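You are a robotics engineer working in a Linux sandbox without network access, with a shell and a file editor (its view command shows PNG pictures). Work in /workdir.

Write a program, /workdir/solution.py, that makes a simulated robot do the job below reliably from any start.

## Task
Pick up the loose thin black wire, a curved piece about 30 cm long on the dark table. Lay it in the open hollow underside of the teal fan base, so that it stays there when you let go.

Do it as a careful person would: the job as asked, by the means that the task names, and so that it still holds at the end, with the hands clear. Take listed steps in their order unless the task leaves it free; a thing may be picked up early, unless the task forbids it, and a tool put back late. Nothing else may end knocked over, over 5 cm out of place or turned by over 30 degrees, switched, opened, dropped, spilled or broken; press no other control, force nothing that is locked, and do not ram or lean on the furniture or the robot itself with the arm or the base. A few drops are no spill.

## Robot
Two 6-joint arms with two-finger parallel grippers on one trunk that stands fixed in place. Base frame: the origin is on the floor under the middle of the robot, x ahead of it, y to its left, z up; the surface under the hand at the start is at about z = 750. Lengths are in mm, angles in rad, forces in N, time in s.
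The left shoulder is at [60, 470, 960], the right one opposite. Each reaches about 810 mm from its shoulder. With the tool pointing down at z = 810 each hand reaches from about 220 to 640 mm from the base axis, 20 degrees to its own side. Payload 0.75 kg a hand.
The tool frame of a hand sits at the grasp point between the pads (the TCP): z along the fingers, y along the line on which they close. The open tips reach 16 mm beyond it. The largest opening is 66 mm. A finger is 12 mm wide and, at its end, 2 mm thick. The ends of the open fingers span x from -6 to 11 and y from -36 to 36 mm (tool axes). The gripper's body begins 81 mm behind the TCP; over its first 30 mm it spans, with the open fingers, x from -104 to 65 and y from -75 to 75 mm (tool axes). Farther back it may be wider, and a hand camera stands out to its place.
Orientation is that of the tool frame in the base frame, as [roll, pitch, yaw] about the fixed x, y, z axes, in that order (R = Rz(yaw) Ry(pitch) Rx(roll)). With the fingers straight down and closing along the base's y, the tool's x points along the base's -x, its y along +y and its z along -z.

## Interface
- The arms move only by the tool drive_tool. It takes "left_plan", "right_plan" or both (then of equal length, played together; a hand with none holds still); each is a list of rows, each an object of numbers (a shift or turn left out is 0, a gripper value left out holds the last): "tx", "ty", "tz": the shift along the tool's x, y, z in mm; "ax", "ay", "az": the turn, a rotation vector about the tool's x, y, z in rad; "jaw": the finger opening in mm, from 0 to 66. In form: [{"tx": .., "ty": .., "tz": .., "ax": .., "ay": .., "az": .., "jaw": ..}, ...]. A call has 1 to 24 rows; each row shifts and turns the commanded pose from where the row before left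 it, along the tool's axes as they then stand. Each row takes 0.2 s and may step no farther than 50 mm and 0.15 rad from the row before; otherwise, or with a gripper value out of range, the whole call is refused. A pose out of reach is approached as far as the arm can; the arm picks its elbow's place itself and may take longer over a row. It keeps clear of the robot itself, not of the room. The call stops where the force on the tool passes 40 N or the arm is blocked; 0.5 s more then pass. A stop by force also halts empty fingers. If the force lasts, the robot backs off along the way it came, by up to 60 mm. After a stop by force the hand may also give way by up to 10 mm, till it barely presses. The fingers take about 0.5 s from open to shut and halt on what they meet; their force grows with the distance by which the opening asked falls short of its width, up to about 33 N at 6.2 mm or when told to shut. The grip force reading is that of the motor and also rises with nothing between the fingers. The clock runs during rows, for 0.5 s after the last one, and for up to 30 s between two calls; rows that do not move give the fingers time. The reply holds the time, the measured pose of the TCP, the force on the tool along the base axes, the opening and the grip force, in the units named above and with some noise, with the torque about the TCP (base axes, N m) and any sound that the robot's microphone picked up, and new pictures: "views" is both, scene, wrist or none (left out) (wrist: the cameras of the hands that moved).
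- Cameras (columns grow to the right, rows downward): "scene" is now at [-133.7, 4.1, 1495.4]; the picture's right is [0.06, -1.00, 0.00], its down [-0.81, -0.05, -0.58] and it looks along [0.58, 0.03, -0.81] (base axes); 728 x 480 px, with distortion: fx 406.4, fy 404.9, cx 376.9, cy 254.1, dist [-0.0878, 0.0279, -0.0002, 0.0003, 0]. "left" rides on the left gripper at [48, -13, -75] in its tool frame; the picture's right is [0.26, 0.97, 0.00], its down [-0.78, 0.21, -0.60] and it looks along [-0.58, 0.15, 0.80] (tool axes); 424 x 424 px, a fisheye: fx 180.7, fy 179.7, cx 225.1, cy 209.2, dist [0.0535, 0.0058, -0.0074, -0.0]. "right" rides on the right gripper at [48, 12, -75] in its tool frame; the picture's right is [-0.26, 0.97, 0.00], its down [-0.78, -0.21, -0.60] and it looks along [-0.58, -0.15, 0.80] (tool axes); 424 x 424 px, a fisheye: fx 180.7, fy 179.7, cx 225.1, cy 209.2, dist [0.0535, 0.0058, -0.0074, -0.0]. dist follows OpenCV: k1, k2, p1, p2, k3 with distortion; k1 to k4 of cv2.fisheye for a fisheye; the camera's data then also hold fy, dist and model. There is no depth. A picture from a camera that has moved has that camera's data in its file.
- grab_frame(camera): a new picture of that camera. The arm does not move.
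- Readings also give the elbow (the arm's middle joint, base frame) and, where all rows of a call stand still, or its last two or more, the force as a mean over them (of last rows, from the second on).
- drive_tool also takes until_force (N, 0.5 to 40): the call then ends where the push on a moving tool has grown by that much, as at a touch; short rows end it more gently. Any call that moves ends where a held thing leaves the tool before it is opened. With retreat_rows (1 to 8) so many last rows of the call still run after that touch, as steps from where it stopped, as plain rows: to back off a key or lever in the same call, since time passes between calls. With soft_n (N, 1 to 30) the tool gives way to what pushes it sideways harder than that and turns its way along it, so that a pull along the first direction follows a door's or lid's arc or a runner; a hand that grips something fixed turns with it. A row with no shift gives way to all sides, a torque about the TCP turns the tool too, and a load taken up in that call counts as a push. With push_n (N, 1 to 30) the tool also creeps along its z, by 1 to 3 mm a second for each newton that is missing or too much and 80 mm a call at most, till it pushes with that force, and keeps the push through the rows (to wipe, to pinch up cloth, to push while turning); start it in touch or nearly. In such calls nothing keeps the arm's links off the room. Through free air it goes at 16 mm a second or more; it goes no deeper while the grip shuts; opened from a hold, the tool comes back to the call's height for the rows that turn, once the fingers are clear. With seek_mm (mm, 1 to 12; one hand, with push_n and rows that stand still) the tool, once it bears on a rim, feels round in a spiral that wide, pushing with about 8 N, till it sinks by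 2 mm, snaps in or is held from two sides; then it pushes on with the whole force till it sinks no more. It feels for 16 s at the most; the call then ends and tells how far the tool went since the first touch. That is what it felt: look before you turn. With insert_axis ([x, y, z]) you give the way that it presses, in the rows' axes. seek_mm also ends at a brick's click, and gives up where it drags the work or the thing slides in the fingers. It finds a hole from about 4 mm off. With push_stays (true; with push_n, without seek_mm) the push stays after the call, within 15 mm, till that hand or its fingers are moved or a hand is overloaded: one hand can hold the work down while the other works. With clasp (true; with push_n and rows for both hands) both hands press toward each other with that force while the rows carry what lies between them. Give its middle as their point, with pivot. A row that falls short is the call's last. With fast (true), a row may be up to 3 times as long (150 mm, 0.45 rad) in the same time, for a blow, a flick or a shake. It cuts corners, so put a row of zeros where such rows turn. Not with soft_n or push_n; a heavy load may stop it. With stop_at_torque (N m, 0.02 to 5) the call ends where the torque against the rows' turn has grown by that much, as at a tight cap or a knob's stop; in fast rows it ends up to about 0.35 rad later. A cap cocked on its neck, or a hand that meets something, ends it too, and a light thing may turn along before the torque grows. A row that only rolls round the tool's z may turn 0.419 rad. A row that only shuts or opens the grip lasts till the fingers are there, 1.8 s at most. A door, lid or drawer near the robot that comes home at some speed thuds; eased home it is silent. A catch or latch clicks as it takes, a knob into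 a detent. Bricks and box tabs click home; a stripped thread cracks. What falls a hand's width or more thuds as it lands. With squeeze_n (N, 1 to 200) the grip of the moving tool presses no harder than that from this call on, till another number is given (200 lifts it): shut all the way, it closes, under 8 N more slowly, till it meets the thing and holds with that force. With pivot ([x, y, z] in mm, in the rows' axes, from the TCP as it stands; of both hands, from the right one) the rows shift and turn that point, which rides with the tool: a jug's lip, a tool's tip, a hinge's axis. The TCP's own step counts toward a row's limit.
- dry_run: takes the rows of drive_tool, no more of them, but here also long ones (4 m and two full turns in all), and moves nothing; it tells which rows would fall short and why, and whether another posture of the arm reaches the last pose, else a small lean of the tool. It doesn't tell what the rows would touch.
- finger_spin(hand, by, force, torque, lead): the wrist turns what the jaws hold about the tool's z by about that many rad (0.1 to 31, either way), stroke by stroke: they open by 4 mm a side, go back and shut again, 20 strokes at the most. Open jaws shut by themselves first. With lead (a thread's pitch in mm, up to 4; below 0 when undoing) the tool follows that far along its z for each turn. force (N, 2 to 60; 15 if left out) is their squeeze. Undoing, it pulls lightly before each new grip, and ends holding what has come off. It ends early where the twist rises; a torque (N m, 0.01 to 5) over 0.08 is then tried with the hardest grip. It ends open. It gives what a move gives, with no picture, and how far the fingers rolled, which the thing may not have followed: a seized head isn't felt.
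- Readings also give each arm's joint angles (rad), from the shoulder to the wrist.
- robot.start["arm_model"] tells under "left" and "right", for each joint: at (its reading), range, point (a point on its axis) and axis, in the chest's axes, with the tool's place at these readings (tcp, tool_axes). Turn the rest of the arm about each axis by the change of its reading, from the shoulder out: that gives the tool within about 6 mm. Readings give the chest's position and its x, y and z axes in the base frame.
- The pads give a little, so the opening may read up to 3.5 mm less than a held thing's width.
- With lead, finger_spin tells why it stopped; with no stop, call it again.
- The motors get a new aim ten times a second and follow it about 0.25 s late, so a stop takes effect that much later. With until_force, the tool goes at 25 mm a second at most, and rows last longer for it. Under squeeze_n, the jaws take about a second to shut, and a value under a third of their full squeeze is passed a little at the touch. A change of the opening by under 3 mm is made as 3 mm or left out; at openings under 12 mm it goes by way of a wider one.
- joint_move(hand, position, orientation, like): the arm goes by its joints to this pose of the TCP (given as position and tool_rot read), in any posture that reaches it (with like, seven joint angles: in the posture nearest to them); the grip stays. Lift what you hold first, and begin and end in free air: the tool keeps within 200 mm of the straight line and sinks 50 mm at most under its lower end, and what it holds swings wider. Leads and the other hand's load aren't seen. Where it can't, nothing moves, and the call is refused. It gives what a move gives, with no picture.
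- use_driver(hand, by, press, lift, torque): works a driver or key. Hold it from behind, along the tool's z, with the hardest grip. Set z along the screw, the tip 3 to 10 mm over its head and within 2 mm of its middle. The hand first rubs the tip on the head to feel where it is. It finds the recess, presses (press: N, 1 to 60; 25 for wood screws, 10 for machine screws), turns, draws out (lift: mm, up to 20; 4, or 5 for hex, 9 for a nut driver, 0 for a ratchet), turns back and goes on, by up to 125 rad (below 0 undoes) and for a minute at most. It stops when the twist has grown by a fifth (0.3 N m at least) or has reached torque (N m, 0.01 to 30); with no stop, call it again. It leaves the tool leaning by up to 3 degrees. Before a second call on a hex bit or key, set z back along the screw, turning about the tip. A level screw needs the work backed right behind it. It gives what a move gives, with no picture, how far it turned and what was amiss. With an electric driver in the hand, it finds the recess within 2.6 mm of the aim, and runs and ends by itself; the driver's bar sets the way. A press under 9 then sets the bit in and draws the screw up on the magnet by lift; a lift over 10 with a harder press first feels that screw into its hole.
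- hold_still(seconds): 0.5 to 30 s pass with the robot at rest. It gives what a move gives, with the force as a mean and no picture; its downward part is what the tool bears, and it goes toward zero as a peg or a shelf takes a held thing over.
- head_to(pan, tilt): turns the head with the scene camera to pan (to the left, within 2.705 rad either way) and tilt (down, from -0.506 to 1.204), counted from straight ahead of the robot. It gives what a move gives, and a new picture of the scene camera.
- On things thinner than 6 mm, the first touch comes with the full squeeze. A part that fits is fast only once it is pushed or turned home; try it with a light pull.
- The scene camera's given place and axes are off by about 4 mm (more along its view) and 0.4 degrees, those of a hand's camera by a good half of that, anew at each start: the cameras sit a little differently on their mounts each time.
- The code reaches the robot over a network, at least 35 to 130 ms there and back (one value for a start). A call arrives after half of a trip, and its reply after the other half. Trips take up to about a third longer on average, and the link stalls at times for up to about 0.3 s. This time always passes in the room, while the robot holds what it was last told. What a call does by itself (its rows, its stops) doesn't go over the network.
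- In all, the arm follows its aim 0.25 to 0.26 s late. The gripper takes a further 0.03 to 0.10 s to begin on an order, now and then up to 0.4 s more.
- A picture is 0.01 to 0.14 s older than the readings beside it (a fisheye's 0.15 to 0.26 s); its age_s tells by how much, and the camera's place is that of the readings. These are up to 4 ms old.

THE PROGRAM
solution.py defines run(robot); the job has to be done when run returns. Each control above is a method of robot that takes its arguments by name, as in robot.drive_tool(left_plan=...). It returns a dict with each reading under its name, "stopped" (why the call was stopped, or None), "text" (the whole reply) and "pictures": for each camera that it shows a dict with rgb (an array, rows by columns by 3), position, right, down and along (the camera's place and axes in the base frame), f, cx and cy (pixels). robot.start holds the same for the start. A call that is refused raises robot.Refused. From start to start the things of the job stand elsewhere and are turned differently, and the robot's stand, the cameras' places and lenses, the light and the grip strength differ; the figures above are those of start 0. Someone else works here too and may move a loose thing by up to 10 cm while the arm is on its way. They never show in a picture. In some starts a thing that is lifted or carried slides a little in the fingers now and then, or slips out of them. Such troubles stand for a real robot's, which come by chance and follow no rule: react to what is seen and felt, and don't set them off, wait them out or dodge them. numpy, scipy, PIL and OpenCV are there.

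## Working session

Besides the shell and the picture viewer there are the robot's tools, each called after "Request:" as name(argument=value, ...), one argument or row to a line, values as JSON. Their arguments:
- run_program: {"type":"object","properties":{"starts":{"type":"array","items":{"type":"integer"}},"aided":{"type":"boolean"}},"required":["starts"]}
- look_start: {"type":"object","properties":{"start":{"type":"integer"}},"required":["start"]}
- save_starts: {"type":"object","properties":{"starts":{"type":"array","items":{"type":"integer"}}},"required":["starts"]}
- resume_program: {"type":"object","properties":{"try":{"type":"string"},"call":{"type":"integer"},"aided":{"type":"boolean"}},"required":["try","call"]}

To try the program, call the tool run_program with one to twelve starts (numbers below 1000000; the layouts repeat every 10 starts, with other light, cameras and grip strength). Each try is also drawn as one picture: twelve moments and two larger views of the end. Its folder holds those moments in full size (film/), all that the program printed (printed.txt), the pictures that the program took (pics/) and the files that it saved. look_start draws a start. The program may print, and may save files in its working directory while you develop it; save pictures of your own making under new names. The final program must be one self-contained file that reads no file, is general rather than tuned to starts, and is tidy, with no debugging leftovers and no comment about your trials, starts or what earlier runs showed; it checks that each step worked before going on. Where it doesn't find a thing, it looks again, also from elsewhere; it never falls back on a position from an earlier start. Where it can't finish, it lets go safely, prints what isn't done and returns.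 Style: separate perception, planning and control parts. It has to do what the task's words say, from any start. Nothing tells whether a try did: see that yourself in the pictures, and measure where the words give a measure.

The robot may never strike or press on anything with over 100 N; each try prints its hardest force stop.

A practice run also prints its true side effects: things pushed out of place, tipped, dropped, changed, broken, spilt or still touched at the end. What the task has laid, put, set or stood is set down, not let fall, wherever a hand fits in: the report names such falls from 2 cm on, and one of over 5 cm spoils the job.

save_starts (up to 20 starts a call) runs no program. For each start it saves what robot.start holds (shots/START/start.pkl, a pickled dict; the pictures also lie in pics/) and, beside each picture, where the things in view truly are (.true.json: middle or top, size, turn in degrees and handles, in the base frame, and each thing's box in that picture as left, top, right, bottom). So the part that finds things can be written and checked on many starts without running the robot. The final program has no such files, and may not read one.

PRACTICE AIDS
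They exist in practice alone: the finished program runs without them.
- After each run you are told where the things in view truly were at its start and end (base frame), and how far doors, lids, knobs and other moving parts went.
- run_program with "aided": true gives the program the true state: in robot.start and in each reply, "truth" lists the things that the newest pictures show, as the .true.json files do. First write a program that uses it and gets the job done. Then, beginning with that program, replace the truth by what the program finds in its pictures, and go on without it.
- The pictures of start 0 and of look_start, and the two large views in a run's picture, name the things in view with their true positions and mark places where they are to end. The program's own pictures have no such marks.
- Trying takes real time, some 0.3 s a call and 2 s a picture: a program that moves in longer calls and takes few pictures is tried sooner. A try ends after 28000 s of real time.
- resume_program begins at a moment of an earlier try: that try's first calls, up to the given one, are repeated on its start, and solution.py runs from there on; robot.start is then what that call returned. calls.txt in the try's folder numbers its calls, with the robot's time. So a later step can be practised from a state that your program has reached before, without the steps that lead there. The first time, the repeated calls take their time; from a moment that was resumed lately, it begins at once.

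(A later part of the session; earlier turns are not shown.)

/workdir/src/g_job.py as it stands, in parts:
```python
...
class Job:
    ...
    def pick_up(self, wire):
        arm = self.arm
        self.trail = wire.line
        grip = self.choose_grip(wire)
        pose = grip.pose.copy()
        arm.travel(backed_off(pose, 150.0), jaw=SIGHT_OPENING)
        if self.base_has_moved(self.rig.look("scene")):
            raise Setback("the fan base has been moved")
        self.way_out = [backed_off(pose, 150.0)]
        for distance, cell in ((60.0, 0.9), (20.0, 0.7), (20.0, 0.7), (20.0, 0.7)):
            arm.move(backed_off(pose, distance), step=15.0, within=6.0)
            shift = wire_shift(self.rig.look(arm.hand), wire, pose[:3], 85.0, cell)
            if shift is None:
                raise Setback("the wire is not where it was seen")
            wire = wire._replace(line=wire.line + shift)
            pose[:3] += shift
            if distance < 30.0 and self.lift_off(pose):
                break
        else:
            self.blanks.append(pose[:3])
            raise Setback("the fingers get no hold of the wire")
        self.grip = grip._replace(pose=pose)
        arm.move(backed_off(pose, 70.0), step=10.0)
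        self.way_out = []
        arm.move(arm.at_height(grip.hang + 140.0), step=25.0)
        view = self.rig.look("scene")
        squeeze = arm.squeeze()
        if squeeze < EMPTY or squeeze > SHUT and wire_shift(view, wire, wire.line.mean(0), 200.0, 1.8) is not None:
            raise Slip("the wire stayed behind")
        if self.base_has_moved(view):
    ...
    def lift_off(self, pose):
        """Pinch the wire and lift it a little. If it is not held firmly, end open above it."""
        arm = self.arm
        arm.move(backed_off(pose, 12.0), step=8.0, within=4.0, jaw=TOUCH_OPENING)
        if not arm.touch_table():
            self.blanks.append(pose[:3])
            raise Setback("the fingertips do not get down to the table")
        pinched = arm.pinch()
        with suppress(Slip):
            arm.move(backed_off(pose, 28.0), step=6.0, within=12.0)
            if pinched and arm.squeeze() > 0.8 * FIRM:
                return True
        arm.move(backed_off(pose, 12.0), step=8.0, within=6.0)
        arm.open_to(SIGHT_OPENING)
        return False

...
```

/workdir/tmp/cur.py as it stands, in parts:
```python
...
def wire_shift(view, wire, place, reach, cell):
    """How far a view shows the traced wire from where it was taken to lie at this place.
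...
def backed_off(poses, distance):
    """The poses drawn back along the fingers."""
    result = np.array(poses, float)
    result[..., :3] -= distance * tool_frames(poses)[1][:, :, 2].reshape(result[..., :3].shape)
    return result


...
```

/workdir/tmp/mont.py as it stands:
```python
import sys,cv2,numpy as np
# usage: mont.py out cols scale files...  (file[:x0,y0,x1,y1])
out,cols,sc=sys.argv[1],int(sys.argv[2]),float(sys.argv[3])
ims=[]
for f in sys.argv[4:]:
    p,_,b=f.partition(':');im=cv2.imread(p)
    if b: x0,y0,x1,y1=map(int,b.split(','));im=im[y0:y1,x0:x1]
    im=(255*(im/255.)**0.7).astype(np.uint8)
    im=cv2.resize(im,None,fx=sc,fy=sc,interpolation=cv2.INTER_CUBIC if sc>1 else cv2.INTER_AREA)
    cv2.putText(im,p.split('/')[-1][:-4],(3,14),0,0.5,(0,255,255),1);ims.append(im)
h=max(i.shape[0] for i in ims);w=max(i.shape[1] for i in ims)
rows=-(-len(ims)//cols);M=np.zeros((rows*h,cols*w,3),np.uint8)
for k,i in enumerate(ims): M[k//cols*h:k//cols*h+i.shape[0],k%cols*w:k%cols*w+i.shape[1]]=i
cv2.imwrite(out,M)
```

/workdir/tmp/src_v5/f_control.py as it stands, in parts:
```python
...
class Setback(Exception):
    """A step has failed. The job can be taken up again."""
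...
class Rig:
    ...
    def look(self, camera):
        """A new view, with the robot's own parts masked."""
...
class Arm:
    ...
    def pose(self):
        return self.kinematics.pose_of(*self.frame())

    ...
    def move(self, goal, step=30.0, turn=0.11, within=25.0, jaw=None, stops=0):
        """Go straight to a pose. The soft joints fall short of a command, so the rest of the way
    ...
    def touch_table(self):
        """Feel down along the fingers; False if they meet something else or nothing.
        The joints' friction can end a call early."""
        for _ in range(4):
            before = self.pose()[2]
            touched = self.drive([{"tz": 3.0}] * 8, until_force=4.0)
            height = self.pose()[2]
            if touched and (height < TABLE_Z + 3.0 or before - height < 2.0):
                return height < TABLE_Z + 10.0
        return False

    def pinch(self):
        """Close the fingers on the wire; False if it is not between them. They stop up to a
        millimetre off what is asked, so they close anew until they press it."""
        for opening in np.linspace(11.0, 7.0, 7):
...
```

View /workdir/tmp/m.png

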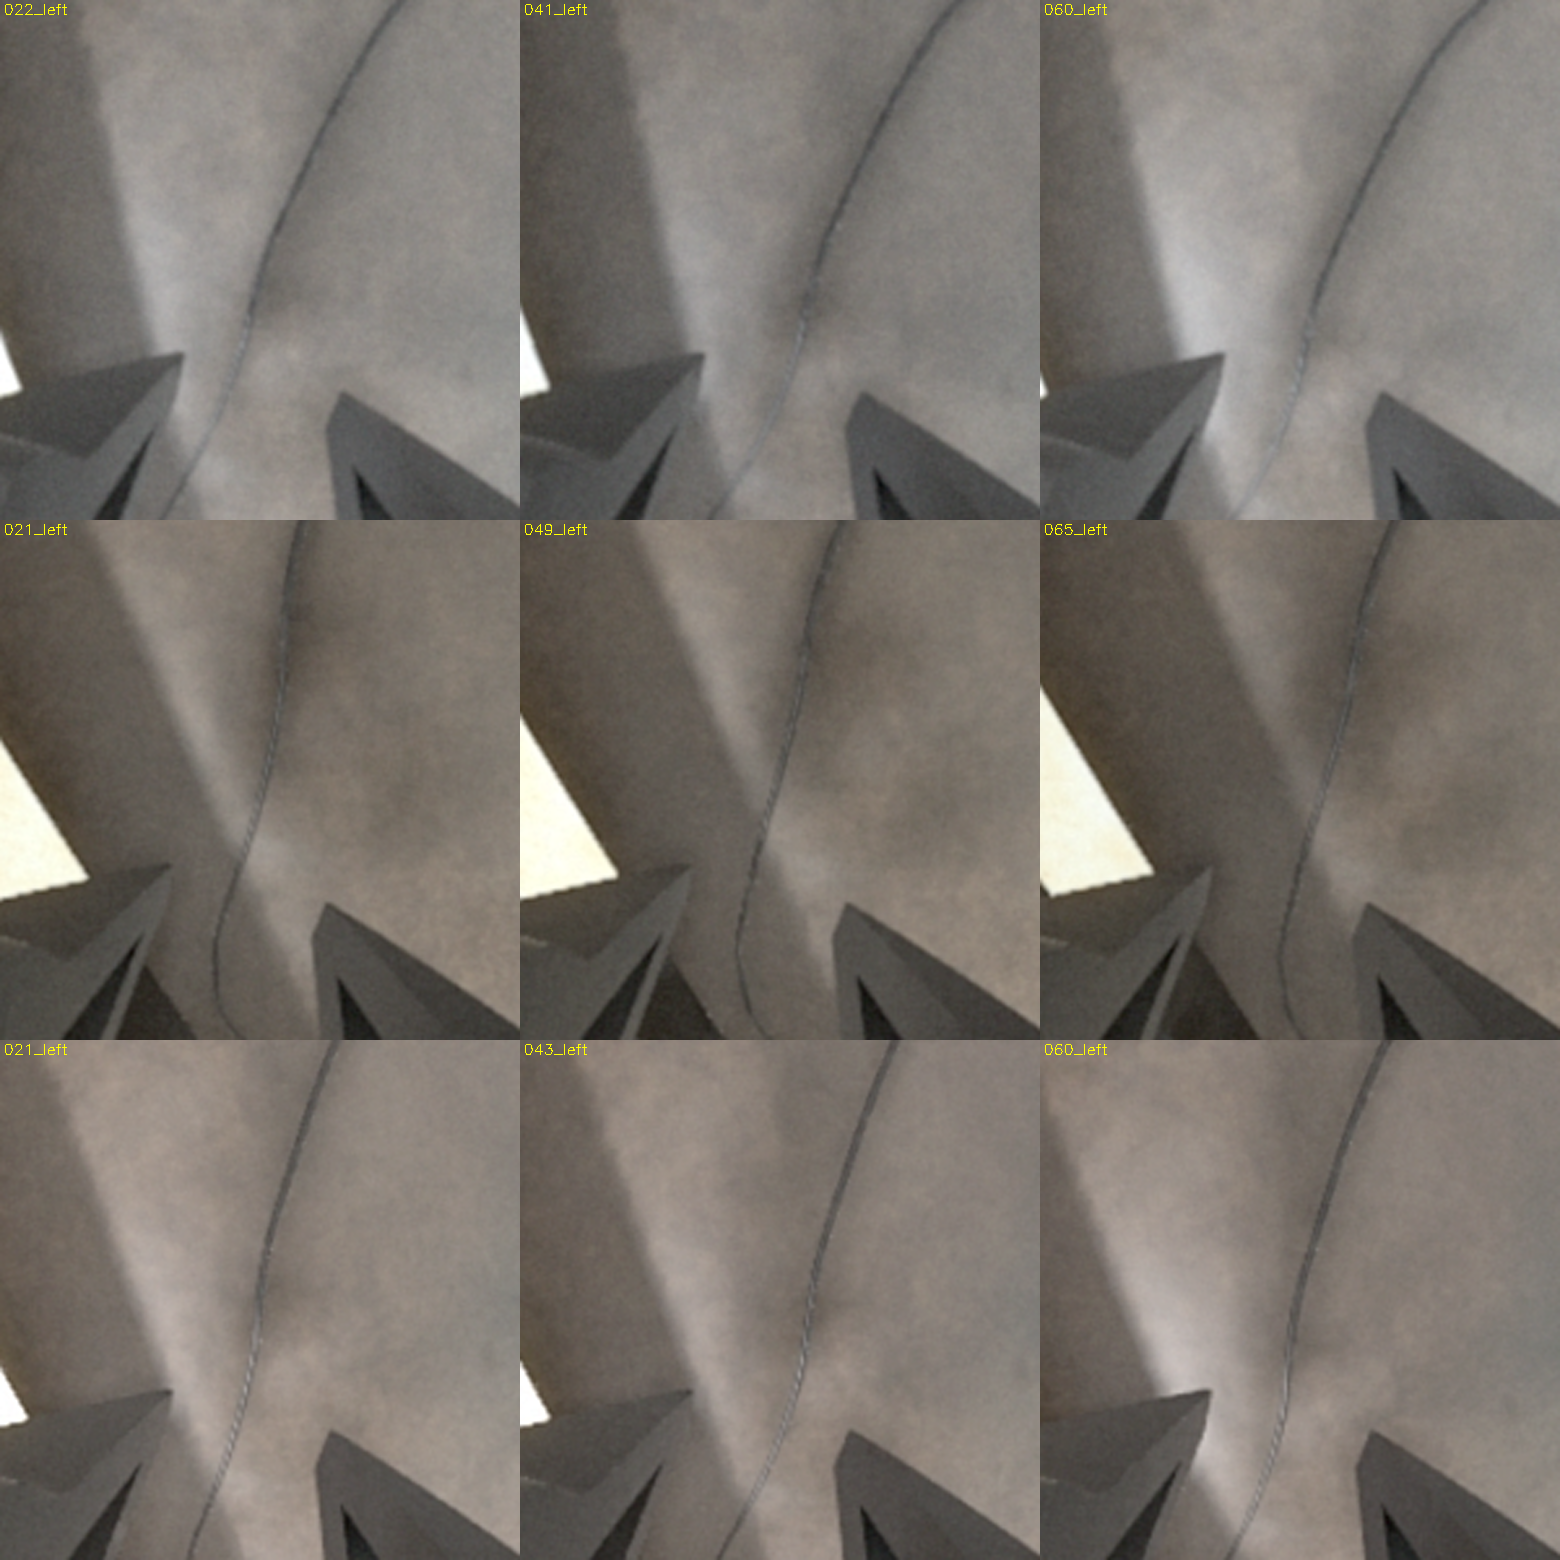

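```bash
cd /workdir; python3 - <<'E'
p='src/g_job.py';s=open(p).read()
old=s[s.index("        for distance, cell in ((60.0, 0.9), (20.0, 0.7), (20.0, 0.7), (20.0, 0.7)):"):s.index("        else:\n            self.blanks.append(pose[:3])\n            raise Setback(\"the fingers get no hold")]
new='''        for _ in range(4):
            for distance, cell in ((60.0, 0.9), (20.0, 0.7)):
                arm.move(backed_off(pose, distance), step=15.0, within=6.0)
                shift = wire_shift(self.rig.look(arm.hand), wire, pose[:3], 85.0, cell)
                if shift is None:
                    raise Setback("the wire is not where it was seen")
                wire = wire._replace(line=wire.line + shift)
                pose[:3] += shift
            if self.lift_off(pose):
                break
'''
s=s.replace(old,new)
s=s.replace('''        if not arm.touch_table():
            self.blanks.append(pose[:3])
            raise Setback("the fingertips do not get down to the table")
        pinched = arm.pinch()
''','''        pinched = arm.touch_table() and arm.pinch()
''')
open(p,'w').write(s)
p='src/f_control.py';s=open(p).read()
s=s.replace('''        """Feel down along the fingers; False if they meet something else or nothing.
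        The joints' friction can end a call early."""''','''        """Feel down along the fingers; False if they meet something else or nothing. The hand
        should come from well above: after a reversal, the joints' friction reads like a touch."""''')
open(p,'w').write(s)
E
sh tmp/build.sh; sed -n '/def pick_up/,/# ---- Laying/p' src/g_job.py
```

```text
    def pick_up(self, wire):
        arm = self.arm
        self.trail = wire.line
        grip = self.choose_grip(wire)
        pose = grip.pose.copy()
        arm.travel(backed_off(pose, 150.0), jaw=SIGHT_OPENING)
        if self.base_has_moved(self.rig.look("scene")):
            raise Setback("the fan base has been moved")
        self.way_out = [backed_off(pose, 150.0)]
        for _ in range(4):
            for distance, cell in ((60.0, 0.9), (20.0, 0.7)):
                arm.move(backed_off(pose, distance), step=15.0, within=6.0)
                shift = wire_shift(self.rig.look(arm.hand), wire, pose[:3], 85.0, cell)
                if shift is None:
                    raise Setback("the wire is not where it was seen")
                wire = wire._replace(line=wire.line + shift)
                pose[:3] += shift
            if self.lift_off(pose):
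                break
        else:
            self.blanks.append(pose[:3])
            raise Setback("the fingers get no hold of the wire")
        self.grip = grip._replace(pose=pose)
        arm.move(backed_off(pose, 70.0), step=10.0)
        self.way_out = []
        arm.move(arm.at_height(grip.hang + 140.0), step=25.0)
        view = self.rig.look("scene")
        squeeze = arm.squeeze()
        if squeeze < EMPTY or squeeze > SHUT and wire_shift(view, wire, wire.line.mean(0), 200.0, 1.8) is not None:
            raise Slip("the wire stayed behind")
        if self.base_has_moved(view):
            raise Setback("the fan base has been moved")

    def lift_off(self, pose):
        """Pinch the wire and lift it a little. If it is not held firmly, end open above it."""
        arm = self.arm
        arm.move(backed_off(pose, 12.0), step=8.0, within=4.0, jaw=TOUCH_OPENING)
        pinched = arm.touch_table() and arm.pinch()
        with suppress(Slip):
            arm.move(backed_off(pose, 28.0), step=6.0, within=12.0)
            if pinched and arm.squeeze() > 0.8 * FIRM:
                return True
        arm.move(backed_off(pose, 12.0), step=8.0, within=6.0)
        arm.open_to(SIGHT_OPENING)
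        return False

    # ---- Laying in -------------------------------------------------------------------
```

Request:
run_program(
  starts=[94,114,116,24,54,104,100,112],
  aided=true,
)

```text
start 94: the program ran to its end; ended at 111 s after 72 calls; force stops 0; side effects: none; picture: runs/030_start94/film.png
truly, at the start (base frame, mm): black wire middle [250.0, 233.0, 751.0]; fan base middle [544.0, 145.0, 785.0], turned -11.0 degrees; yellow screwdriver middle [574.0, -418.0, 758.0], turned -51.0 degrees; capacitor middle [619.0, -442.0, 761.0], turned -14.0 degrees; guard nut middle [703.0, -525.0, 757.0], turned -90.0 degrees; bottom plate middle [721.0, -642.0, 798.0], turned -83.0 degrees; rear guard middle [704.0, -687.0, 815.0], turned -90.0 degrees; swing knob middle [616.0, -185.0, 758.0], turned -95.0 degrees
truly, at the end (base frame, mm): black wire middle [633.0, 106.0, 782.0]; fan base middle [544.0, 145.0, 785.0], turned -11.0 degrees; yellow screwdriver middle [574.0, -418.0, 758.0], turned -51.0 degrees; pliers middle [321.0, 642.0, 758.0], turned 0.0 degrees; capacitor middle [619.0, -442.0, 761.0], turned -14.0 degrees; insulating tape middle [490.0, 610.0, 759.0], turned -90.0 degrees; capacitor lead middle [678.0, -436.0, 755.0]; guard nut middle [703.0, -525.0, 757.0], turned -90.0 degrees; white motor lead middle [700.0, -334.0, 762.0]; yellow motor lead middle [698.0, -333.0, 758.0]; blue motor lead middle [700.0, -339.0, 754.0]; paint brush middle [560.0, 705.0, 757.0], turned 7.0 degrees; bottom plate middle [721.0, -642.0, 798.0], turned -83.0 degrees; rear guard middle [704.0, -687.0, 815.0], turned -90.0 degrees; swing knob middle [616.0, -185.0, 758.0], turned -95.0 degrees
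truly, parts that move: low key slides from 0 (shut) to 6 (open) mm: -0 at the start, -0 to -0 on the way, -0 at the end; off key slides from 0 (shut) to 6 (open) mm: -0 at the start, -0 to -0 on the way, -0 at the end; medium key slides from 0 (shut) to 6 (open) mm: -0 at the start, -0 to -0 on the way, -0 at the end; high key slides from 0 (shut) to 6 (open) mm: -0 at the start, -0 to -0 on the way, -0 at the end

start 114: the program ran to its end; ended at 109 s after 72 calls; force stops 0; side effects: none; picture: runs/030_start114/film.png
truly, at the start (base frame, mm): black wire middle [250.0, 233.0, 751.0]; fan base middle [544.0, 145.0, 785.0], turned -11.0 degrees; pliers middle [321.0, 642.0, 758.0], turned 0.0 degrees; front cover middle [628.0, -94.0, 765.0], turned -74.0 degrees
truly, at the end (base frame, mm): black wire middle [636.0, 102.0, 782.0]; fan base middle [544.0, 145.0, 785.0], turned -11.0 degrees; pliers middle [321.0, 642.0, 758.0], turned 0.0 degrees; insulating tape middle [490.0, 610.0, 759.0], turned -90.0 degrees; yellow screwdriver middle [574.0, -418.0, 758.0], turned -51.0 degrees; capacitor middle [619.0, -442.0, 761.0], turned -14.0 degrees; paint brush middle [560.0, 705.0, 757.0], turned 7.0 degrees
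truly, parts that move: low key slides from 0 (shut) to 6 (open) mm: -0 at the start, -0 to -0 on the way, -0 at the end; off key slides from 0 (shut) to 6 (open) mm: -0 at the start, -0 to -0 on the way, -0 at the end; medium key slides from 0 (shut) to 6 (open) mm: -0 at the start, -0 to -0 on the way, -0 at the end; high key slides from 0 (shut) to 6 (open) mm: -0 at the start, -0 to -0 on the way, -0 at the end

start 116: the program ran to its end; ended at 95 s after 69 calls; force stops 0; side effects: none; picture: runs/030_start116/film.png
truly, at the start (base frame, mm): black wire middle [250.0, 183.0, 751.0]; fan base middle [476.0, 138.0, 785.0], turned -7.0 degrees
truly, at the end (base frame, mm): black wire middle [567.0, 105.0, 776.0]; fan base middle [476.0, 138.0, 785.0], turned -7.0 degrees; pliers middle [321.0, 592.0, 758.0], turned 0.0 degrees; insulating tape middle [490.0, 560.0, 759.0], turned -90.0 degrees; yellow screwdriver middle [574.0, -468.0, 758.0], turned -51.0 degrees; capacitor middle [619.0, -492.0, 761.0], turned -14.0 degrees; paint brush middle [560.0, 655.0, 757.0], turned 7.0 degrees
truly, parts that move: off key slides from 0 (shut) to 6 (open) mm: -0 at the start, -0 to -0 on the way, -0 at the end; low key slides from 0 (shut) to 6 (open) mm: -0 at the start, -0 to -0 on the way, -0 at the end; medium key slides from 0 (shut) to 6 (open) mm: -0 at the start, -0 to -0 on the way, -0 at the end; high key slides from 0 (shut) to 6 (open) mm: -0 at the start, -0 to -0 on the way, -0 at the end

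start 24: the program ran to its end; ended at 131 s after 89 calls; force stops 0; side effects: none; picture: runs/030_start24/film.png
truly, at the start (base frame, mm): black wire middle [250.0, 233.0, 751.0]; fan base middle [544.0, 145.0, 785.0], turned -11.0 degrees; yellow screwdriver middle [574.0, -418.0, 758.0], turned -51.0 degrees; capacitor middle [619.0, -442.0, 761.0], turned -14.0 degrees; guard nut middle [703.0, -525.0, 757.0], turned -90.0 degrees; white motor lead middle [700.0, -334.0, 762.0]; yellow motor lead middle [698.0, -333.0, 758.0]; bottom plate middle [721.0, -642.0, 798.0], turned -83.0 degrees; rear guard middle [704.0, -687.0, 815.0], turned -90.0 degrees; swing knob middle [616.0, -185.0, 758.0], turned -95.0 degrees
truly, at the end (base frame, mm): black wire middle [640.0, 115.0, 783.0]; fan base middle [544.0, 145.0, 785.0], turned -11.0 degrees; yellow screwdriver middle [574.0, -418.0, 758.0], turned -51.0 degrees; pliers middle [321.0, 642.0, 758.0], turned 0.0 degrees; capacitor middle [619.0, -442.0, 761.0], turned -14.0 degrees; insulating tape middle [490.0, 610.0, 759.0], turned -90.0 degrees; capacitor lead middle [678.0, -436.0, 755.0]; guard nut middle [703.0, -525.0, 757.0], turned -90.0 degrees; white motor lead middle [700.0, -334.0, 762.0]; yellow motor lead middle [698.0, -333.0, 758.0]; blue motor lead middle [700.0, -339.0, 754.0]; bottom plate middle [721.0, -642.0, 798.0], turned -83.0 degrees; paint brush middle [560.0, 705.0, 757.0], turned 7.0 degrees; rear guard middle [704.0, -687.0, 815.0], turned -90.0 degrees; swing knob middle [616.0, -185.0, 758.0], turned -95.0 degrees
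truly, parts that move: high key slides from 0 (shut) to 6 (open) mm: -0 at the start, -0 to -0 on the way, -0 at the end; medium key slides from 0 (shut) to 6 (open) mm: -0 at the start, -0 to -0 on the way, -0 at the end; off key slides from 0 (shut) to 6 (open) mm: -0 at the start, -0 to -0 on the way, -0 at the end; low key slides from 0 (shut) to 6 (open) mm: -0 at the start, -0 to -0 on the way, -0 at the end

start 54: the program ran to its end; ended at 102 s after 74 calls; force stops 0; side effects: none; picture: runs/030_start54/film.png
truly, at the start (base frame, mm): black wire middle [250.0, 233.0, 751.0]; fan base middle [544.0, 145.0, 785.0], turned -11.0 degrees; yellow screwdriver middle [574.0, -418.0, 758.0], turned -51.0 degrees; capacitor middle [619.0, -442.0, 761.0], turned -14.0 degrees; guard nut middle [703.0, -525.0, 757.0], turned -90.0 degrees; bottom plate middle [721.0, -642.0, 798.0], turned -83.0 degrees; rear guard middle [704.0, -687.0, 815.0], turned -90.0 degrees; swing knob middle [616.0, -185.0, 758.0], turned -95.0 degrees
truly, at the end (base frame, mm): black wire middle [627.0, 101.0, 783.0]; fan base middle [544.0, 145.0, 785.0], turned -11.0 degrees; yellow screwdriver middle [574.0, -418.0, 758.0], turned -51.0 degrees; capacitor middle [619.0, -442.0, 761.0], turned -14.0 degrees; pliers middle [321.0, 642.0, 758.0], turned 0.0 degrees; insulating tape middle [490.0, 610.0, 759.0], turned -90.0 degrees; capacitor lead middle [678.0, -436.0, 755.0]; guard nut middle [703.0, -525.0, 757.0], turned -90.0 degrees; white motor lead middle [700.0, -334.0, 762.0]; yellow motor lead middle [698.0, -333.0, 758.0]; blue motor lead middle [700.0, -339.0, 754.0]; bottom plate middle [721.0, -642.0, 798.0], turned -83.0 degrees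; paint brush middle [560.0, 705.0, 757.0], turned 7.0 degrees; rear guard middle [704.0, -687.0, 815.0], turned -90.0 degrees; swing knob middle [616.0, -185.0, 758.0], turned -95.0 degrees
truly, parts that move: off key slides from 0 (shut) to 6 (open) mm: -0 at the start, -0 to -0 on the way, -0 at the end; low key slides from 0 (shut) to 6 (open) mm: -0 at the start, -0 to -0 on the way, -0 at the end; medium key slides from 0 (shut) to 6 (open) mm: -0 at the start, -0 to -0 on the way, -0 at the end; high key slides from 0 (shut) to 6 (open) mm: -0 at the start, -0 to -0 on the way, -0 at the end

start 104: the program ran to its end; ended at 118 s after 75 calls; force stops 0; side effects: none; picture: runs/030_start104/film.png
truly, at the start (base frame, mm): black wire middle [250.0, 233.0, 751.0]; fan base middle [544.0, 145.0, 785.0], turned -11.0 degrees; front cover middle [628.0, -94.0, 765.0], turned -74.0 degrees
truly, at the end (base frame, mm): black wire middle [636.0, 108.0, 783.0]; fan base middle [544.0, 145.0, 785.0], turned -11.0 degrees; pliers middle [321.0, 642.0, 758.0], turned 0.0 degrees; insulating tape middle [490.0, 610.0, 759.0], turned -90.0 degrees; yellow screwdriver middle [574.0, -418.0, 758.0], turned -51.0 degrees; capacitor middle [619.0, -442.0, 761.0], turned -14.0 degrees; paint brush middle [560.0, 705.0, 757.0], turned 7.0 degrees
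truly, parts that move: medium key slides from 0 (shut) to 6 (open) mm: -0 at the start, -0 to -0 on the way, -0 at the end; low key slides from 0 (shut) to 6 (open) mm: -0 at the start, -0 to -0 on the way, -0 at the end; off key slides from 0 (shut) to 6 (open) mm: -0 at the start, -0 to -0 on the way, -0 at the end; high key slides from 0 (shut) to 6 (open) mm: -0 at the start, -0 to -0 on the way, -0 at the end

start 100: the program ran to its end; ended at 439 s after 265 calls; force stops 1, the hardest at 40 N; side effects: black wire is still touched; picture: runs/030_start100/film.png
truly, at the start (base frame, mm): black wire middle [250.0, 233.0, 751.0]; fan base middle [562.0, 151.0, 785.0], turned -7.0 degrees
truly, at the end (base frame, mm): black wire middle [353.0, 485.0, 987.0]; fan base middle [562.0, 151.0, 785.0], turned -7.0 degrees; pliers middle [321.0, 642.0, 758.0], turned 0.0 degrees; insulating tape middle [490.0, 610.0, 759.0], turned -90.0 degrees; yellow screwdriver middle [574.0, -418.0, 758.0], turned -51.0 degrees; capacitor middle [619.0, -442.0, 761.0], turned -14.0 degrees; paint brush middle [560.0, 705.0, 757.0], turned 7.0 degrees
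truly, parts that move: high key slides from 0 (shut) to 6 (open) mm: -0 at the start, -0 to -0 on the way, -0 at the end; medium key slides from 0 (shut) to 6 (open) mm: -0 at the start, -0 to -0 on the way, -0 at the end; low key slides from 0 (shut) to 6 (open) mm: -0 at the start, -0 to -0 on the way, -0 at the end; off key slides from 0 (shut) to 6 (open) mm: -0 at the start, -0 to -0 on the way, -0 at the end
Trying again: the wire is not where it was seen.
Trying again: the wire is not where it was seen.
Trying again: the wire is not where it was seen.
Trying again: the left arm was stopped (stopped in row 1 (left hand): the force on the tool passed its limit at 40 N (the readings are from after the stop); the commanded pose is now the measured one).
Trying again: the wire is not where it was seen.
Trying again: the wire is not where it was seen.
Trying again: the wire is not where it was seen.
Not done: the wire is not known to lie in the fan base, because the wire is not where it was seen.

start 112: the program ran to its end; ended at 98 s after 65 calls; force stops 0; side effects: none; picture: runs/030_start112/film.png
truly, at the start (base frame, mm): black wire middle [300.0, 233.0, 751.0]; fan base middle [474.0, 188.0, 785.0], turned -176.0 degrees; speed switch middle [387.0, 186.0, 789.0], turned -176.0 degrees; pliers middle [371.0, 642.0, 758.0], turned 0.0 degrees; insulating tape middle [540.0, 610.0, 759.0], turned -90.0 degrees
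truly, at the end (base frame, mm): black wire middle [404.0, 178.0, 800.0]; fan base middle [474.0, 188.0, 785.0], turned -176.0 degrees; pliers middle [371.0, 642.0, 758.0], turned 0.0 degrees; insulating tape middle [540.0, 610.0, 759.0], turned -90.0 degrees; yellow screwdriver middle [624.0, -418.0, 758.0], turned -51.0 degrees; high key middle [398.0, 215.0, 770.0], slid to -0.0 (shut 0.0, open 6.0); speed switch middle [387.0, 186.0, 789.0], turned -176.0 degrees; capacitor middle [669.0, -442.0, 761.0], turned -14.0 degrees
truly, parts that move: high key slides from 0 (shut) to 6 (open) mm: -0 at the start, -0 to -0 on the way, -0 at the end; low key slides from 0 (shut) to 6 (open) mm: -0 at the start, -0 to -0 on the way, -0 at the end
```

```bash
cd /workdir; grep -v "^TRUE look" runs/030_start100/log.txt | sed -n 1,62p | cut -c1-150; grep -E "^TRUE look|Trying|GRIP|STOP stopped in row 1" runs/030_start100/log.txt | awk '{ if ($1=="TRUE") print $3,$4,$5,$6,$7, $(NF-5); else print substr($0,1,130)}' | head -70
```

```text
  t=1.8 l n=6 [357.06, 494.23, 1065.2, -0.01, 0.0, 0.0] F=[2.2, 0.1, 7.2] w=66.0 g=0.0  
  t=5.4 r n=14 [358.5, -492.62, 1056.0, 0.0, -0.02, 0.0] F=[-11.9, 1.1, -9.4] w=66.0 g=0.0  
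  t=20.1 l n=8 [306.82, 217.96, 1008.4, 0.0, -0.01, -0.5] F=[-9.8, 10.8, -6.6] w=66.0 g=0.0  
  t=21.3 l n=3 [312.94, 206.36, 934.1, -0.01, 0.01, -0.49] F=[2.3, -1.3, 7.3] w=66.0 g=0.0  
GRIP [ 2.3706e+02  2.4958e+02  7.5000e+02  1.2000e-01  1.6000e-01 -2.2200e+00] (np.float64(188.97823550642326), -1) {1: 25.0, -1: np.float64(0.0)}
  t=23.2 l n=3 [312.96, 206.58, 990.41, 0.02, -0.02, -0.49] F=[0.2, -0.5, -9.0] w=66.0 g=0.1  
  t=26.8 l n=14 [257.22, 271.26, 1017.04, 0.11, 0.18, -2.23] F=[10.9, -9.3, 3.7] w=33.9 g=0.1  
  t=28.4 l n=5 [256.84, 274.21, 908.32, 0.1, 0.18, -2.22] F=[1.7, -1.6, 8.1] w=33.9 g=0.0  
  t=30.5 l n=7 [244.62, 258.89, 806.42, 0.12, 0.16, -2.22] F=[3.9, -2.3, 7.1] w=33.9 g=0.0  
  t=31.9 l n=3 [240.89, 250.6, 769.83, 0.13, 0.16, -2.22] F=[2.6, -0.8, 7.1] w=33.9 g=0.1  
  t=33.1 l n=2 [240.55, 248.75, 761.03, 0.12, 0.17, -2.22] F=[3.7, -2.3, 6.2] w=18.0 g=0.1  
  t=34.7 l n=8 [239.54, 248.08, 752.63, 0.12, 0.16, -2.22] F=[0.3, -1.7, -0.4] w=18.0 g=0.1 STOP stopped in row 5 (left hand): the force on the tool c
  t=37.1 l n=4 [239.34, 249.2, 752.52, 0.12, 0.16, -2.22] F=[-0.4, 1.5, -1.0] w=2.1 g=0.1  
  t=38.5 l n=3 [239.1, 247.94, 752.94, 0.12, 0.17, -2.22] F=[-0.5, -1.3, 3.2] w=11.1 g=0.0  
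  t=39.9 l n=4 [239.32, 248.02, 752.94, 0.12, 0.17, -2.22] F=[-2.3, -0.1, 0.3] w=2.1 g=0.1  
  t=41.3 l n=3 [239.52, 248.12, 752.94, 0.12, 0.17, -2.22] F=[-1.1, 0.6, 0.5] w=9.9 g=0.1  
  t=43.2 l n=4 [239.51, 248.12, 752.94, 0.12, 0.17, -2.22] F=[2.3, -0.8, 0.8] w=0.3 g=0.1  
  t=44.8 l n=5 [237.61, 255.95, 769.8, 0.13, 0.14, -2.22] F=[0.3, 0.4, -12.0] w=0.6 g=0.1  
  t=45.8 l n=2 [243.02, 248.48, 771.33, 0.11, 0.17, -2.22] F=[-8.2, 7.0, 5.9] w=0.6 g=0.1  
  t=46.8 l n=2 [242.0, 249.19, 762.63, 0.12, 0.16, -2.22] F=[-6.7, 7.8, 5.6] w=0.6 g=0.1  
  t=48.8 l n=4 [242.47, 249.42, 762.52, 0.12, 0.16, -2.22] F=[-1.0, 2.0, -1.4] w=34.5 g=0.0  
  t=50.2 l n=4 [240.38, 260.41, 798.04, 0.15, 0.14, -2.22] F=[-1.8, 0.6, -11.7] w=34.5 g=0.1  
  t=51.0 l n=1 [246.73, 258.79, 809.01, 0.12, 0.16, -2.22] F=[-2.6, -0.1, -11.3] w=34.5 g=0.1  
Trying again: the wire is not where it was seen.
  t=54.2 l n=12 [253.11, 270.76, 897.12, 0.12, 0.16, -2.22] F=[-0.4, -1.9, -9.7] w=34.5 g=0.0  
  t=55.6 l n=4 [254.58, 271.75, 1011.42, 0.12, 0.16, -2.22] F=[0.6, -1.2, -10.0] w=34.5 g=0.0  
  t=59.8 l n=18 [355.83, 492.46, 1063.11, -0.02, 0.03, -0.0] F=[-12.6, -1.0, -10.0] w=34.5 g=0.1  
  t=82.7 l n=11 [308.12, 112.02, 1008.9, 0.01, -0.01, -0.96] F=[-9.7, 14.4, -7.8] w=66.0 g=0.0  
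  t=83.9 l n=3 [308.95, 101.33, 932.5, -0.01, 0.0, -0.98] F=[2.0, -2.9, 5.9] w=66.0 g=0.1  
  t=85.7 l n=3 [306.63, 104.45, 985.21, 0.02, -0.03, -0.98] F=[-0.3, 0.3, -8.9] w=66.0 g=0.1  
  t=87.5 l n=6 [285.66, 1.03, 1031.01, -0.02, 0.04, -1.68] F=[-12.4, 26.4, -12.9] w=66.0 g=0.1  
  t=89.0 l n=5 [281.71, -3.11, 896.1, -0.0, 0.01, -1.7] F=[2.9, -4.6, 6.2] w=66.0 g=0.0  
  t=91.0 l n=4 [281.62, -2.51, 1005.7, 0.0, -0.01, -1.7] F=[-12.8, 27.1, -10.4] w=66.0 g=0.0  
  t=94.0 l n=12 [280.54, -8.73, 1010.2, -0.0, 0.0, -0.2] F=[-12.3, 27.8, -12.5] w=66.0 g=0.0  
  t=95.5 l n=5 [278.39, -9.01, 884.3, 0.01, -0.01, -0.19] F=[6.5, -16.4, 3.2] w=66.0 g=0.0  
GRIP [249.06  -9.46 750.     0.     0.    -2.87] (np.float64(290.92457894048755), -1) {1: 25.0, -1: np.float64(0.0)}
  t=97.7 l n=5 [277.23, -4.73, 1013.7, 0.0, -0.0, -0.19] F=[-10.9, 24.5, -11.2] w=66.0 g=0.0  
  t=102.5 l n=21 [253.06, -13.01, 993.71, 0.01, -0.03, -2.86] F=[11.9, -31.4, 8.6] w=33.9 g=0.1  
  t=103.9 l n=4 [250.1, -10.47, 903.1, -0.01, 0.0, -2.87] F=[9.3, -23.4, 1.2] w=33.9 g=0.1  
  t=106.0 l n=7 [250.32, -16.51, 830.41, -0.01, 0.04, -2.88] F=[1.8, -4.5, 5.2] w=33.9 g=0.0  
  t=107.0 l n=2 [247.08, -9.33, 808.8, 0.0, 0.0, -2.87] F=[1.1, -5.3, 4.9] w=33.9 g=0.0  
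Trying again: the wire is not where it was seen.
  t=110.2 l n=12 [245.57, -3.42, 873.22, 0.02, -0.05, -2.87] F=[-0.8, 1.9, -9.1] w=33.9 g=0.0  
  t=111.6 l n=4 [250.2, -7.69, 900.7, -0.0, -0.01, -2.87] F=[-1.0, 0.8, -9.1] w=33.9 g=0.0  
  t=113.0 l n=4 [250.8, -7.93, 1028.91, -0.01, 0.03, -2.87] F=[-7.6, 21.0, -11.1] w=33.9 g=0.0  
  t=118.1 l n=23 [353.35, 491.69, 1053.31, 0.0, 0.03, -0.01] F=[-12.7, -1.8, -9.2] w=33.9 g=0.0  
  t=140.7 l n=14 [258.94, -3.45, 1004.4, -0.0, -0.02, -0.99] F=[-10.9, 25.2, -10.2] w=66.0 g=0.0  
  t=141.9 l n=3 [253.11, -12.2, 928.9, -0.0, -0.01, -1.0] F=[5.2, -12.1, 4.1] w=66.0 g=0.1  
  t=143.8 l n=3 [251.53, -9.14, 1010.0, -0.0, -0.0, -1.0] F=[-9.4, 24.7, -10.6] w=66.0 g=0.1  
  t=146.6 l n=14 [271.71, -30.52, 1011.5, -0.0, 0.0, 0.29] F=[-6.5, 14.5, -3.6] w=66.0 g=0.0  ['left hand out of reach, approached as far as the arm c
  t=147.6 l n=4 [274.94, -31.3, 1010.2, -0.0, 0.01, 0.41] F=[-4.1, 8.7, -0.8] w=66.0 g=0.1  ['left hand out of reach, approached as far as the arm can
  t=148.6 l n=3 [277.7, -31.81, 1004.1, -0.0, 0.0, 0.55] F=[-1.4, 5.9, -2.6] w=66.0 g=0.1  ['left hand out of reach, approached as far as the arm can:
  t=150.1 l n=4 [284.06, -35.01, 883.3, 0.01, -0.01, 0.75] F=[8.7, -21.4, 3.5] w=66.0 g=0.1  
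  t=152.2 l n=5 [283.94, -33.21, 999.2, -0.0, 0.01, 0.75] F=[-3.6, 9.4, -1.6] w=66.0 g=0.1  ['left hand out of reach, approached as far as the arm can
  t=157.6 l n=24 [258.49, -39.63, 1005.1, 0.0, 0.0, -2.27] F=[-3.5, 8.7, 0.6] w=66.0 g=0.1  
  t=160.3 l n=10 [245.01, -41.19, 998.8, 0.01, -0.02, -3.55] F=[-3.0, 13.1, -6.4] w=66.0 g=0.0  
  t=161.7 l n=4 [242.11, -39.21, 881.0, 0.01, -0.01, -3.56] F=[10.0, -29.8, 0.1] w=66.0 g=0.1  
  t=163.8 l n=5 [241.51, -35.12, 1029.8, -0.01, 0.02, -3.55] F=[-7.3, 20.3, -7.2] w=66.0 g=0.0  
  t=167.3 l n=14 [272.5, -22.44, 992.51, 0.01, -0.03, -1.76] F=[13.2, -30.4, 8.4] w=66.0 g=0.1  
  t=168.8 l n=4 [272.87, -21.6, 891.2, 0.0, -0.0, -1.75] F=[12.1, -28.0, 1.2] w=66.0 g=0.0  
GRIP [ 3.2917e+02 -7.2690e+01  7.5000e+02  5.0000e-02  4.0000e-01  1.4400e+00] (np.float64(267.1995923499039), -1) {1: 25.0, -1: np.float64(0.0)}
  t=171.0 l n=4 [272.6, -20.29, 1027.71, -0.01, 0.03, -1.75] F=[-12.4, 26.9, -12.2] w=66.0 g=0.2  
1 scene [250.0, 233.0, 751.0] 2.0
2 scene [250.0, 233.0, 751.0] 2.0
3 left [250.0, 233.0, 751.0] 2.0
GRIP [ 2.3706e+02  2.4958e+02  7.5000e+02  1.2000e-01  1.6000e-01 -2.2200e+00] (np.float64(188.97823550642326), -1) {1: 25.0, -1: 
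4 scene [250.0, 233.0, 751.0] 2.0
5 left [250.0, 233.0, 751.0] 2.0
6 left [250.0, 233.0, 751.0] 2.0
7 left [251.0, 249.0, 770.0] 57.0
Trying again: the wire is not where it was seen.
8 scene [347.0, 473.0, 982.0] 314.0
9 scene [349.0, 476.0, 983.0] 315.0
10 scene [349.0, 476.0, 983.0] 315.0
11 scene [349.0, 476.0, 983.0] 315.0
12 scene [349.0, 476.0, 983.0] 315.0
13 left [277.0, 87.0, 849.0] 181.0
14 left [238.0, 4.0, 818.0] 144.0
15 left [269.0, -57.0, 809.0] 132.0
GRIP [249.06  -9.46 750.     0.     0.    -2.87] (np.float64(290.92457894048755), -1) {1: 25.0, -1: np.float64(0.0)}
16 scene [247.0, 17.0, 823.0] 152.0
17 left [228.0, 27.0, 773.0] 58.0
Trying again: the wire is not where it was seen.
18 scene [348.0, 469.0, 976.0] 304.0
19 scene [348.0, 468.0, 977.0] 305.0
20 scene [348.0, 468.0, 977.0] 305.0
21 scene [349.0, 468.0, 977.0] 305.0
22 scene [349.0, 468.0, 977.0] 305.0
23 left [216.0, -28.0, 848.0] 177.0
24 left [314.0, -71.0, 810.0] 131.0
25 left [265.0, 3.0, 810.0] 130.0
26 left [230.0, -8.0, 816.0] 140.0
GRIP [ 3.2917e+02 -7.2690e+01  7.5000e+02  5.0000e-02  4.0000e-01  1.4400e+00] (np.float64(267.1995923499039), -1) {1: 25.0, -1: n
27 scene [363.0, -33.0, 833.0] 161.0
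28 left [368.0, -42.0, 771.0] 56.0
Trying again: the wire is not where it was seen.
29 scene [350.0, 482.0, 985.0] 311.0
30 scene [350.0, 479.0, 986.0] 312.0
31 scene [350.0, 479.0, 986.0] 312.0
32 scene [350.0, 479.0, 986.0] 312.0
33 scene [350.0, 479.0, 986.0] 313.0
34 left [343.0, -42.0, 835.0] 161.0
35 left [281.0, -11.0, 814.0] 134.0
36 left [261.0, -36.0, 813.0] 132.0
37 left [224.0, -29.0, 807.0] 124.0
GRIP [251.02 -29.63 750.    -0.     0.    -1.54] (np.float64(287.87823052931367), -1) {1: 25.0, -1: np.float64(0.0)}
  t=244.8 l n=4 [250.75, -29.91, 992.01, 0.01, -0.04, -1.54] F=[-1.0, 3.8, -1.6] w=33.9 g=0.1 STOP stopped in row 1 (left hand): t
Trying again: the left arm was stopped (stopped in row 1 (left hand): the force on the tool passed its limit at 40 N (the readings
38 scene [356.0, 478.0, 982.0] 309.0
39 scene [356.0, 476.0, 983.0] 310.0
40 scene [356.0, 476.0, 983.0] 310.0
41 scene [356.0, 477.0, 983.0] 310.0
42 scene [356.0, 477.0, 983.0] 310.0
43 left [328.0, -47.0, 837.0] 164.0
44 left [298.0, -8.0, 811.0] 130.0
45 left [279.0, -30.0, 818.0] 140.0
46 left [245.0, -23.0, 805.0] 123.0
GRIP [286.07 -26.23 750.     0.     0.    -1.7 ] (np.float64(288.331486361315), -1) {1: 25.0, -1: np.float64(0.0)}
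47 scene [264.0, -27.0, 814.0] 134.0
48 left [258.0, -38.0, 772.0] 59.0
Trying again: the wire is not where it was seen.
49 scene [355.0, 478.0, 980.0] 307.0
50 scene [356.0, 476.0, 981.0] 309.0
51 scene [356.0, 476.0, 982.0] 309.0
52 scene [356.0, 476.0, 982.0] 309.0
53 scene [357.0, 476.0, 982.0] 309.0
54 left [358.0, -34.0, 837.0] 163.0
55 left [347.0, 2.0, 812.0] 132.0
56 left [320.0, -23.0, 817.0] 139.0
57 left [280.0, -5.0, 808.0] 127.0
GRIP [314.3  -17.41 750.    -0.     0.    -1.35] (np.float64(290.8583735321462), -1) {1: 25.0, -1: np.float64(0.0)}
58 scene [296.0, -26.0, 816.0] 137.0
```

View /workdir/runs/030_start100/film.png

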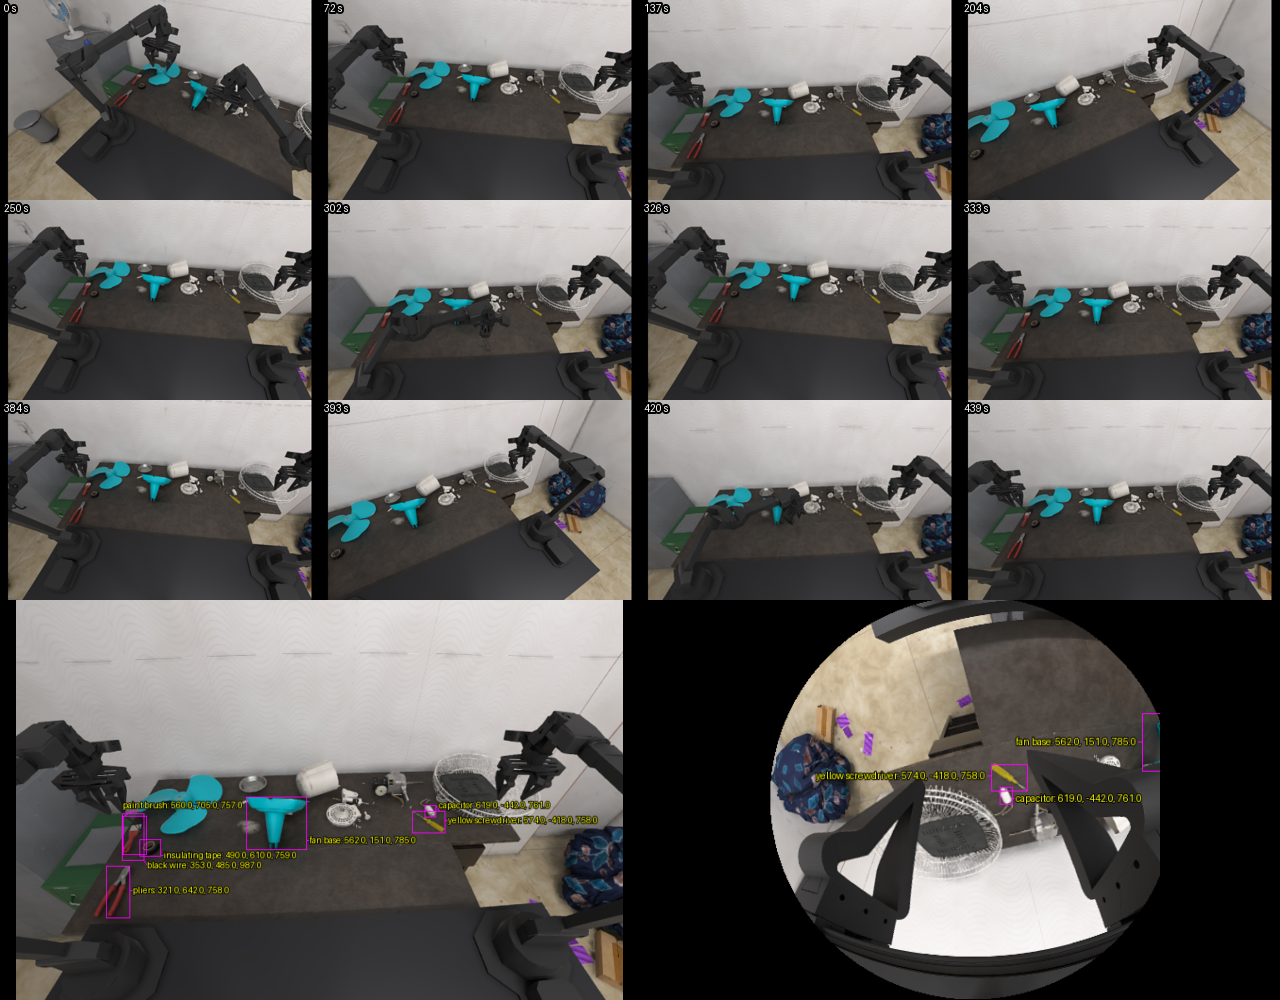

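```bash
cd /workdir; export OMP_NUM_THREADS=1 OPENBLAS_NUM_THREADS=1; c=":110,20,350,260"; P=$(ls runs/030_start100/pics/*_left.png | sed -n '3,8p' | sed "s/$/$c/"); python3 tmp/mont.py tmp/m.png 3 2 $P; grep -h "CHECK tips" runs/02[0138]_*/log.txt runs/030_*/log.txt | awk '{print $3}' | sort -n | tr '\n' ' '
```

```text
0.002 0.004 0.004 0.005 0.008 0.009 0.011 0.012 0.014 0.016 0.016 0.021 0.022 0.023 0.025 0.029 0.034 0.037 0.052 
```

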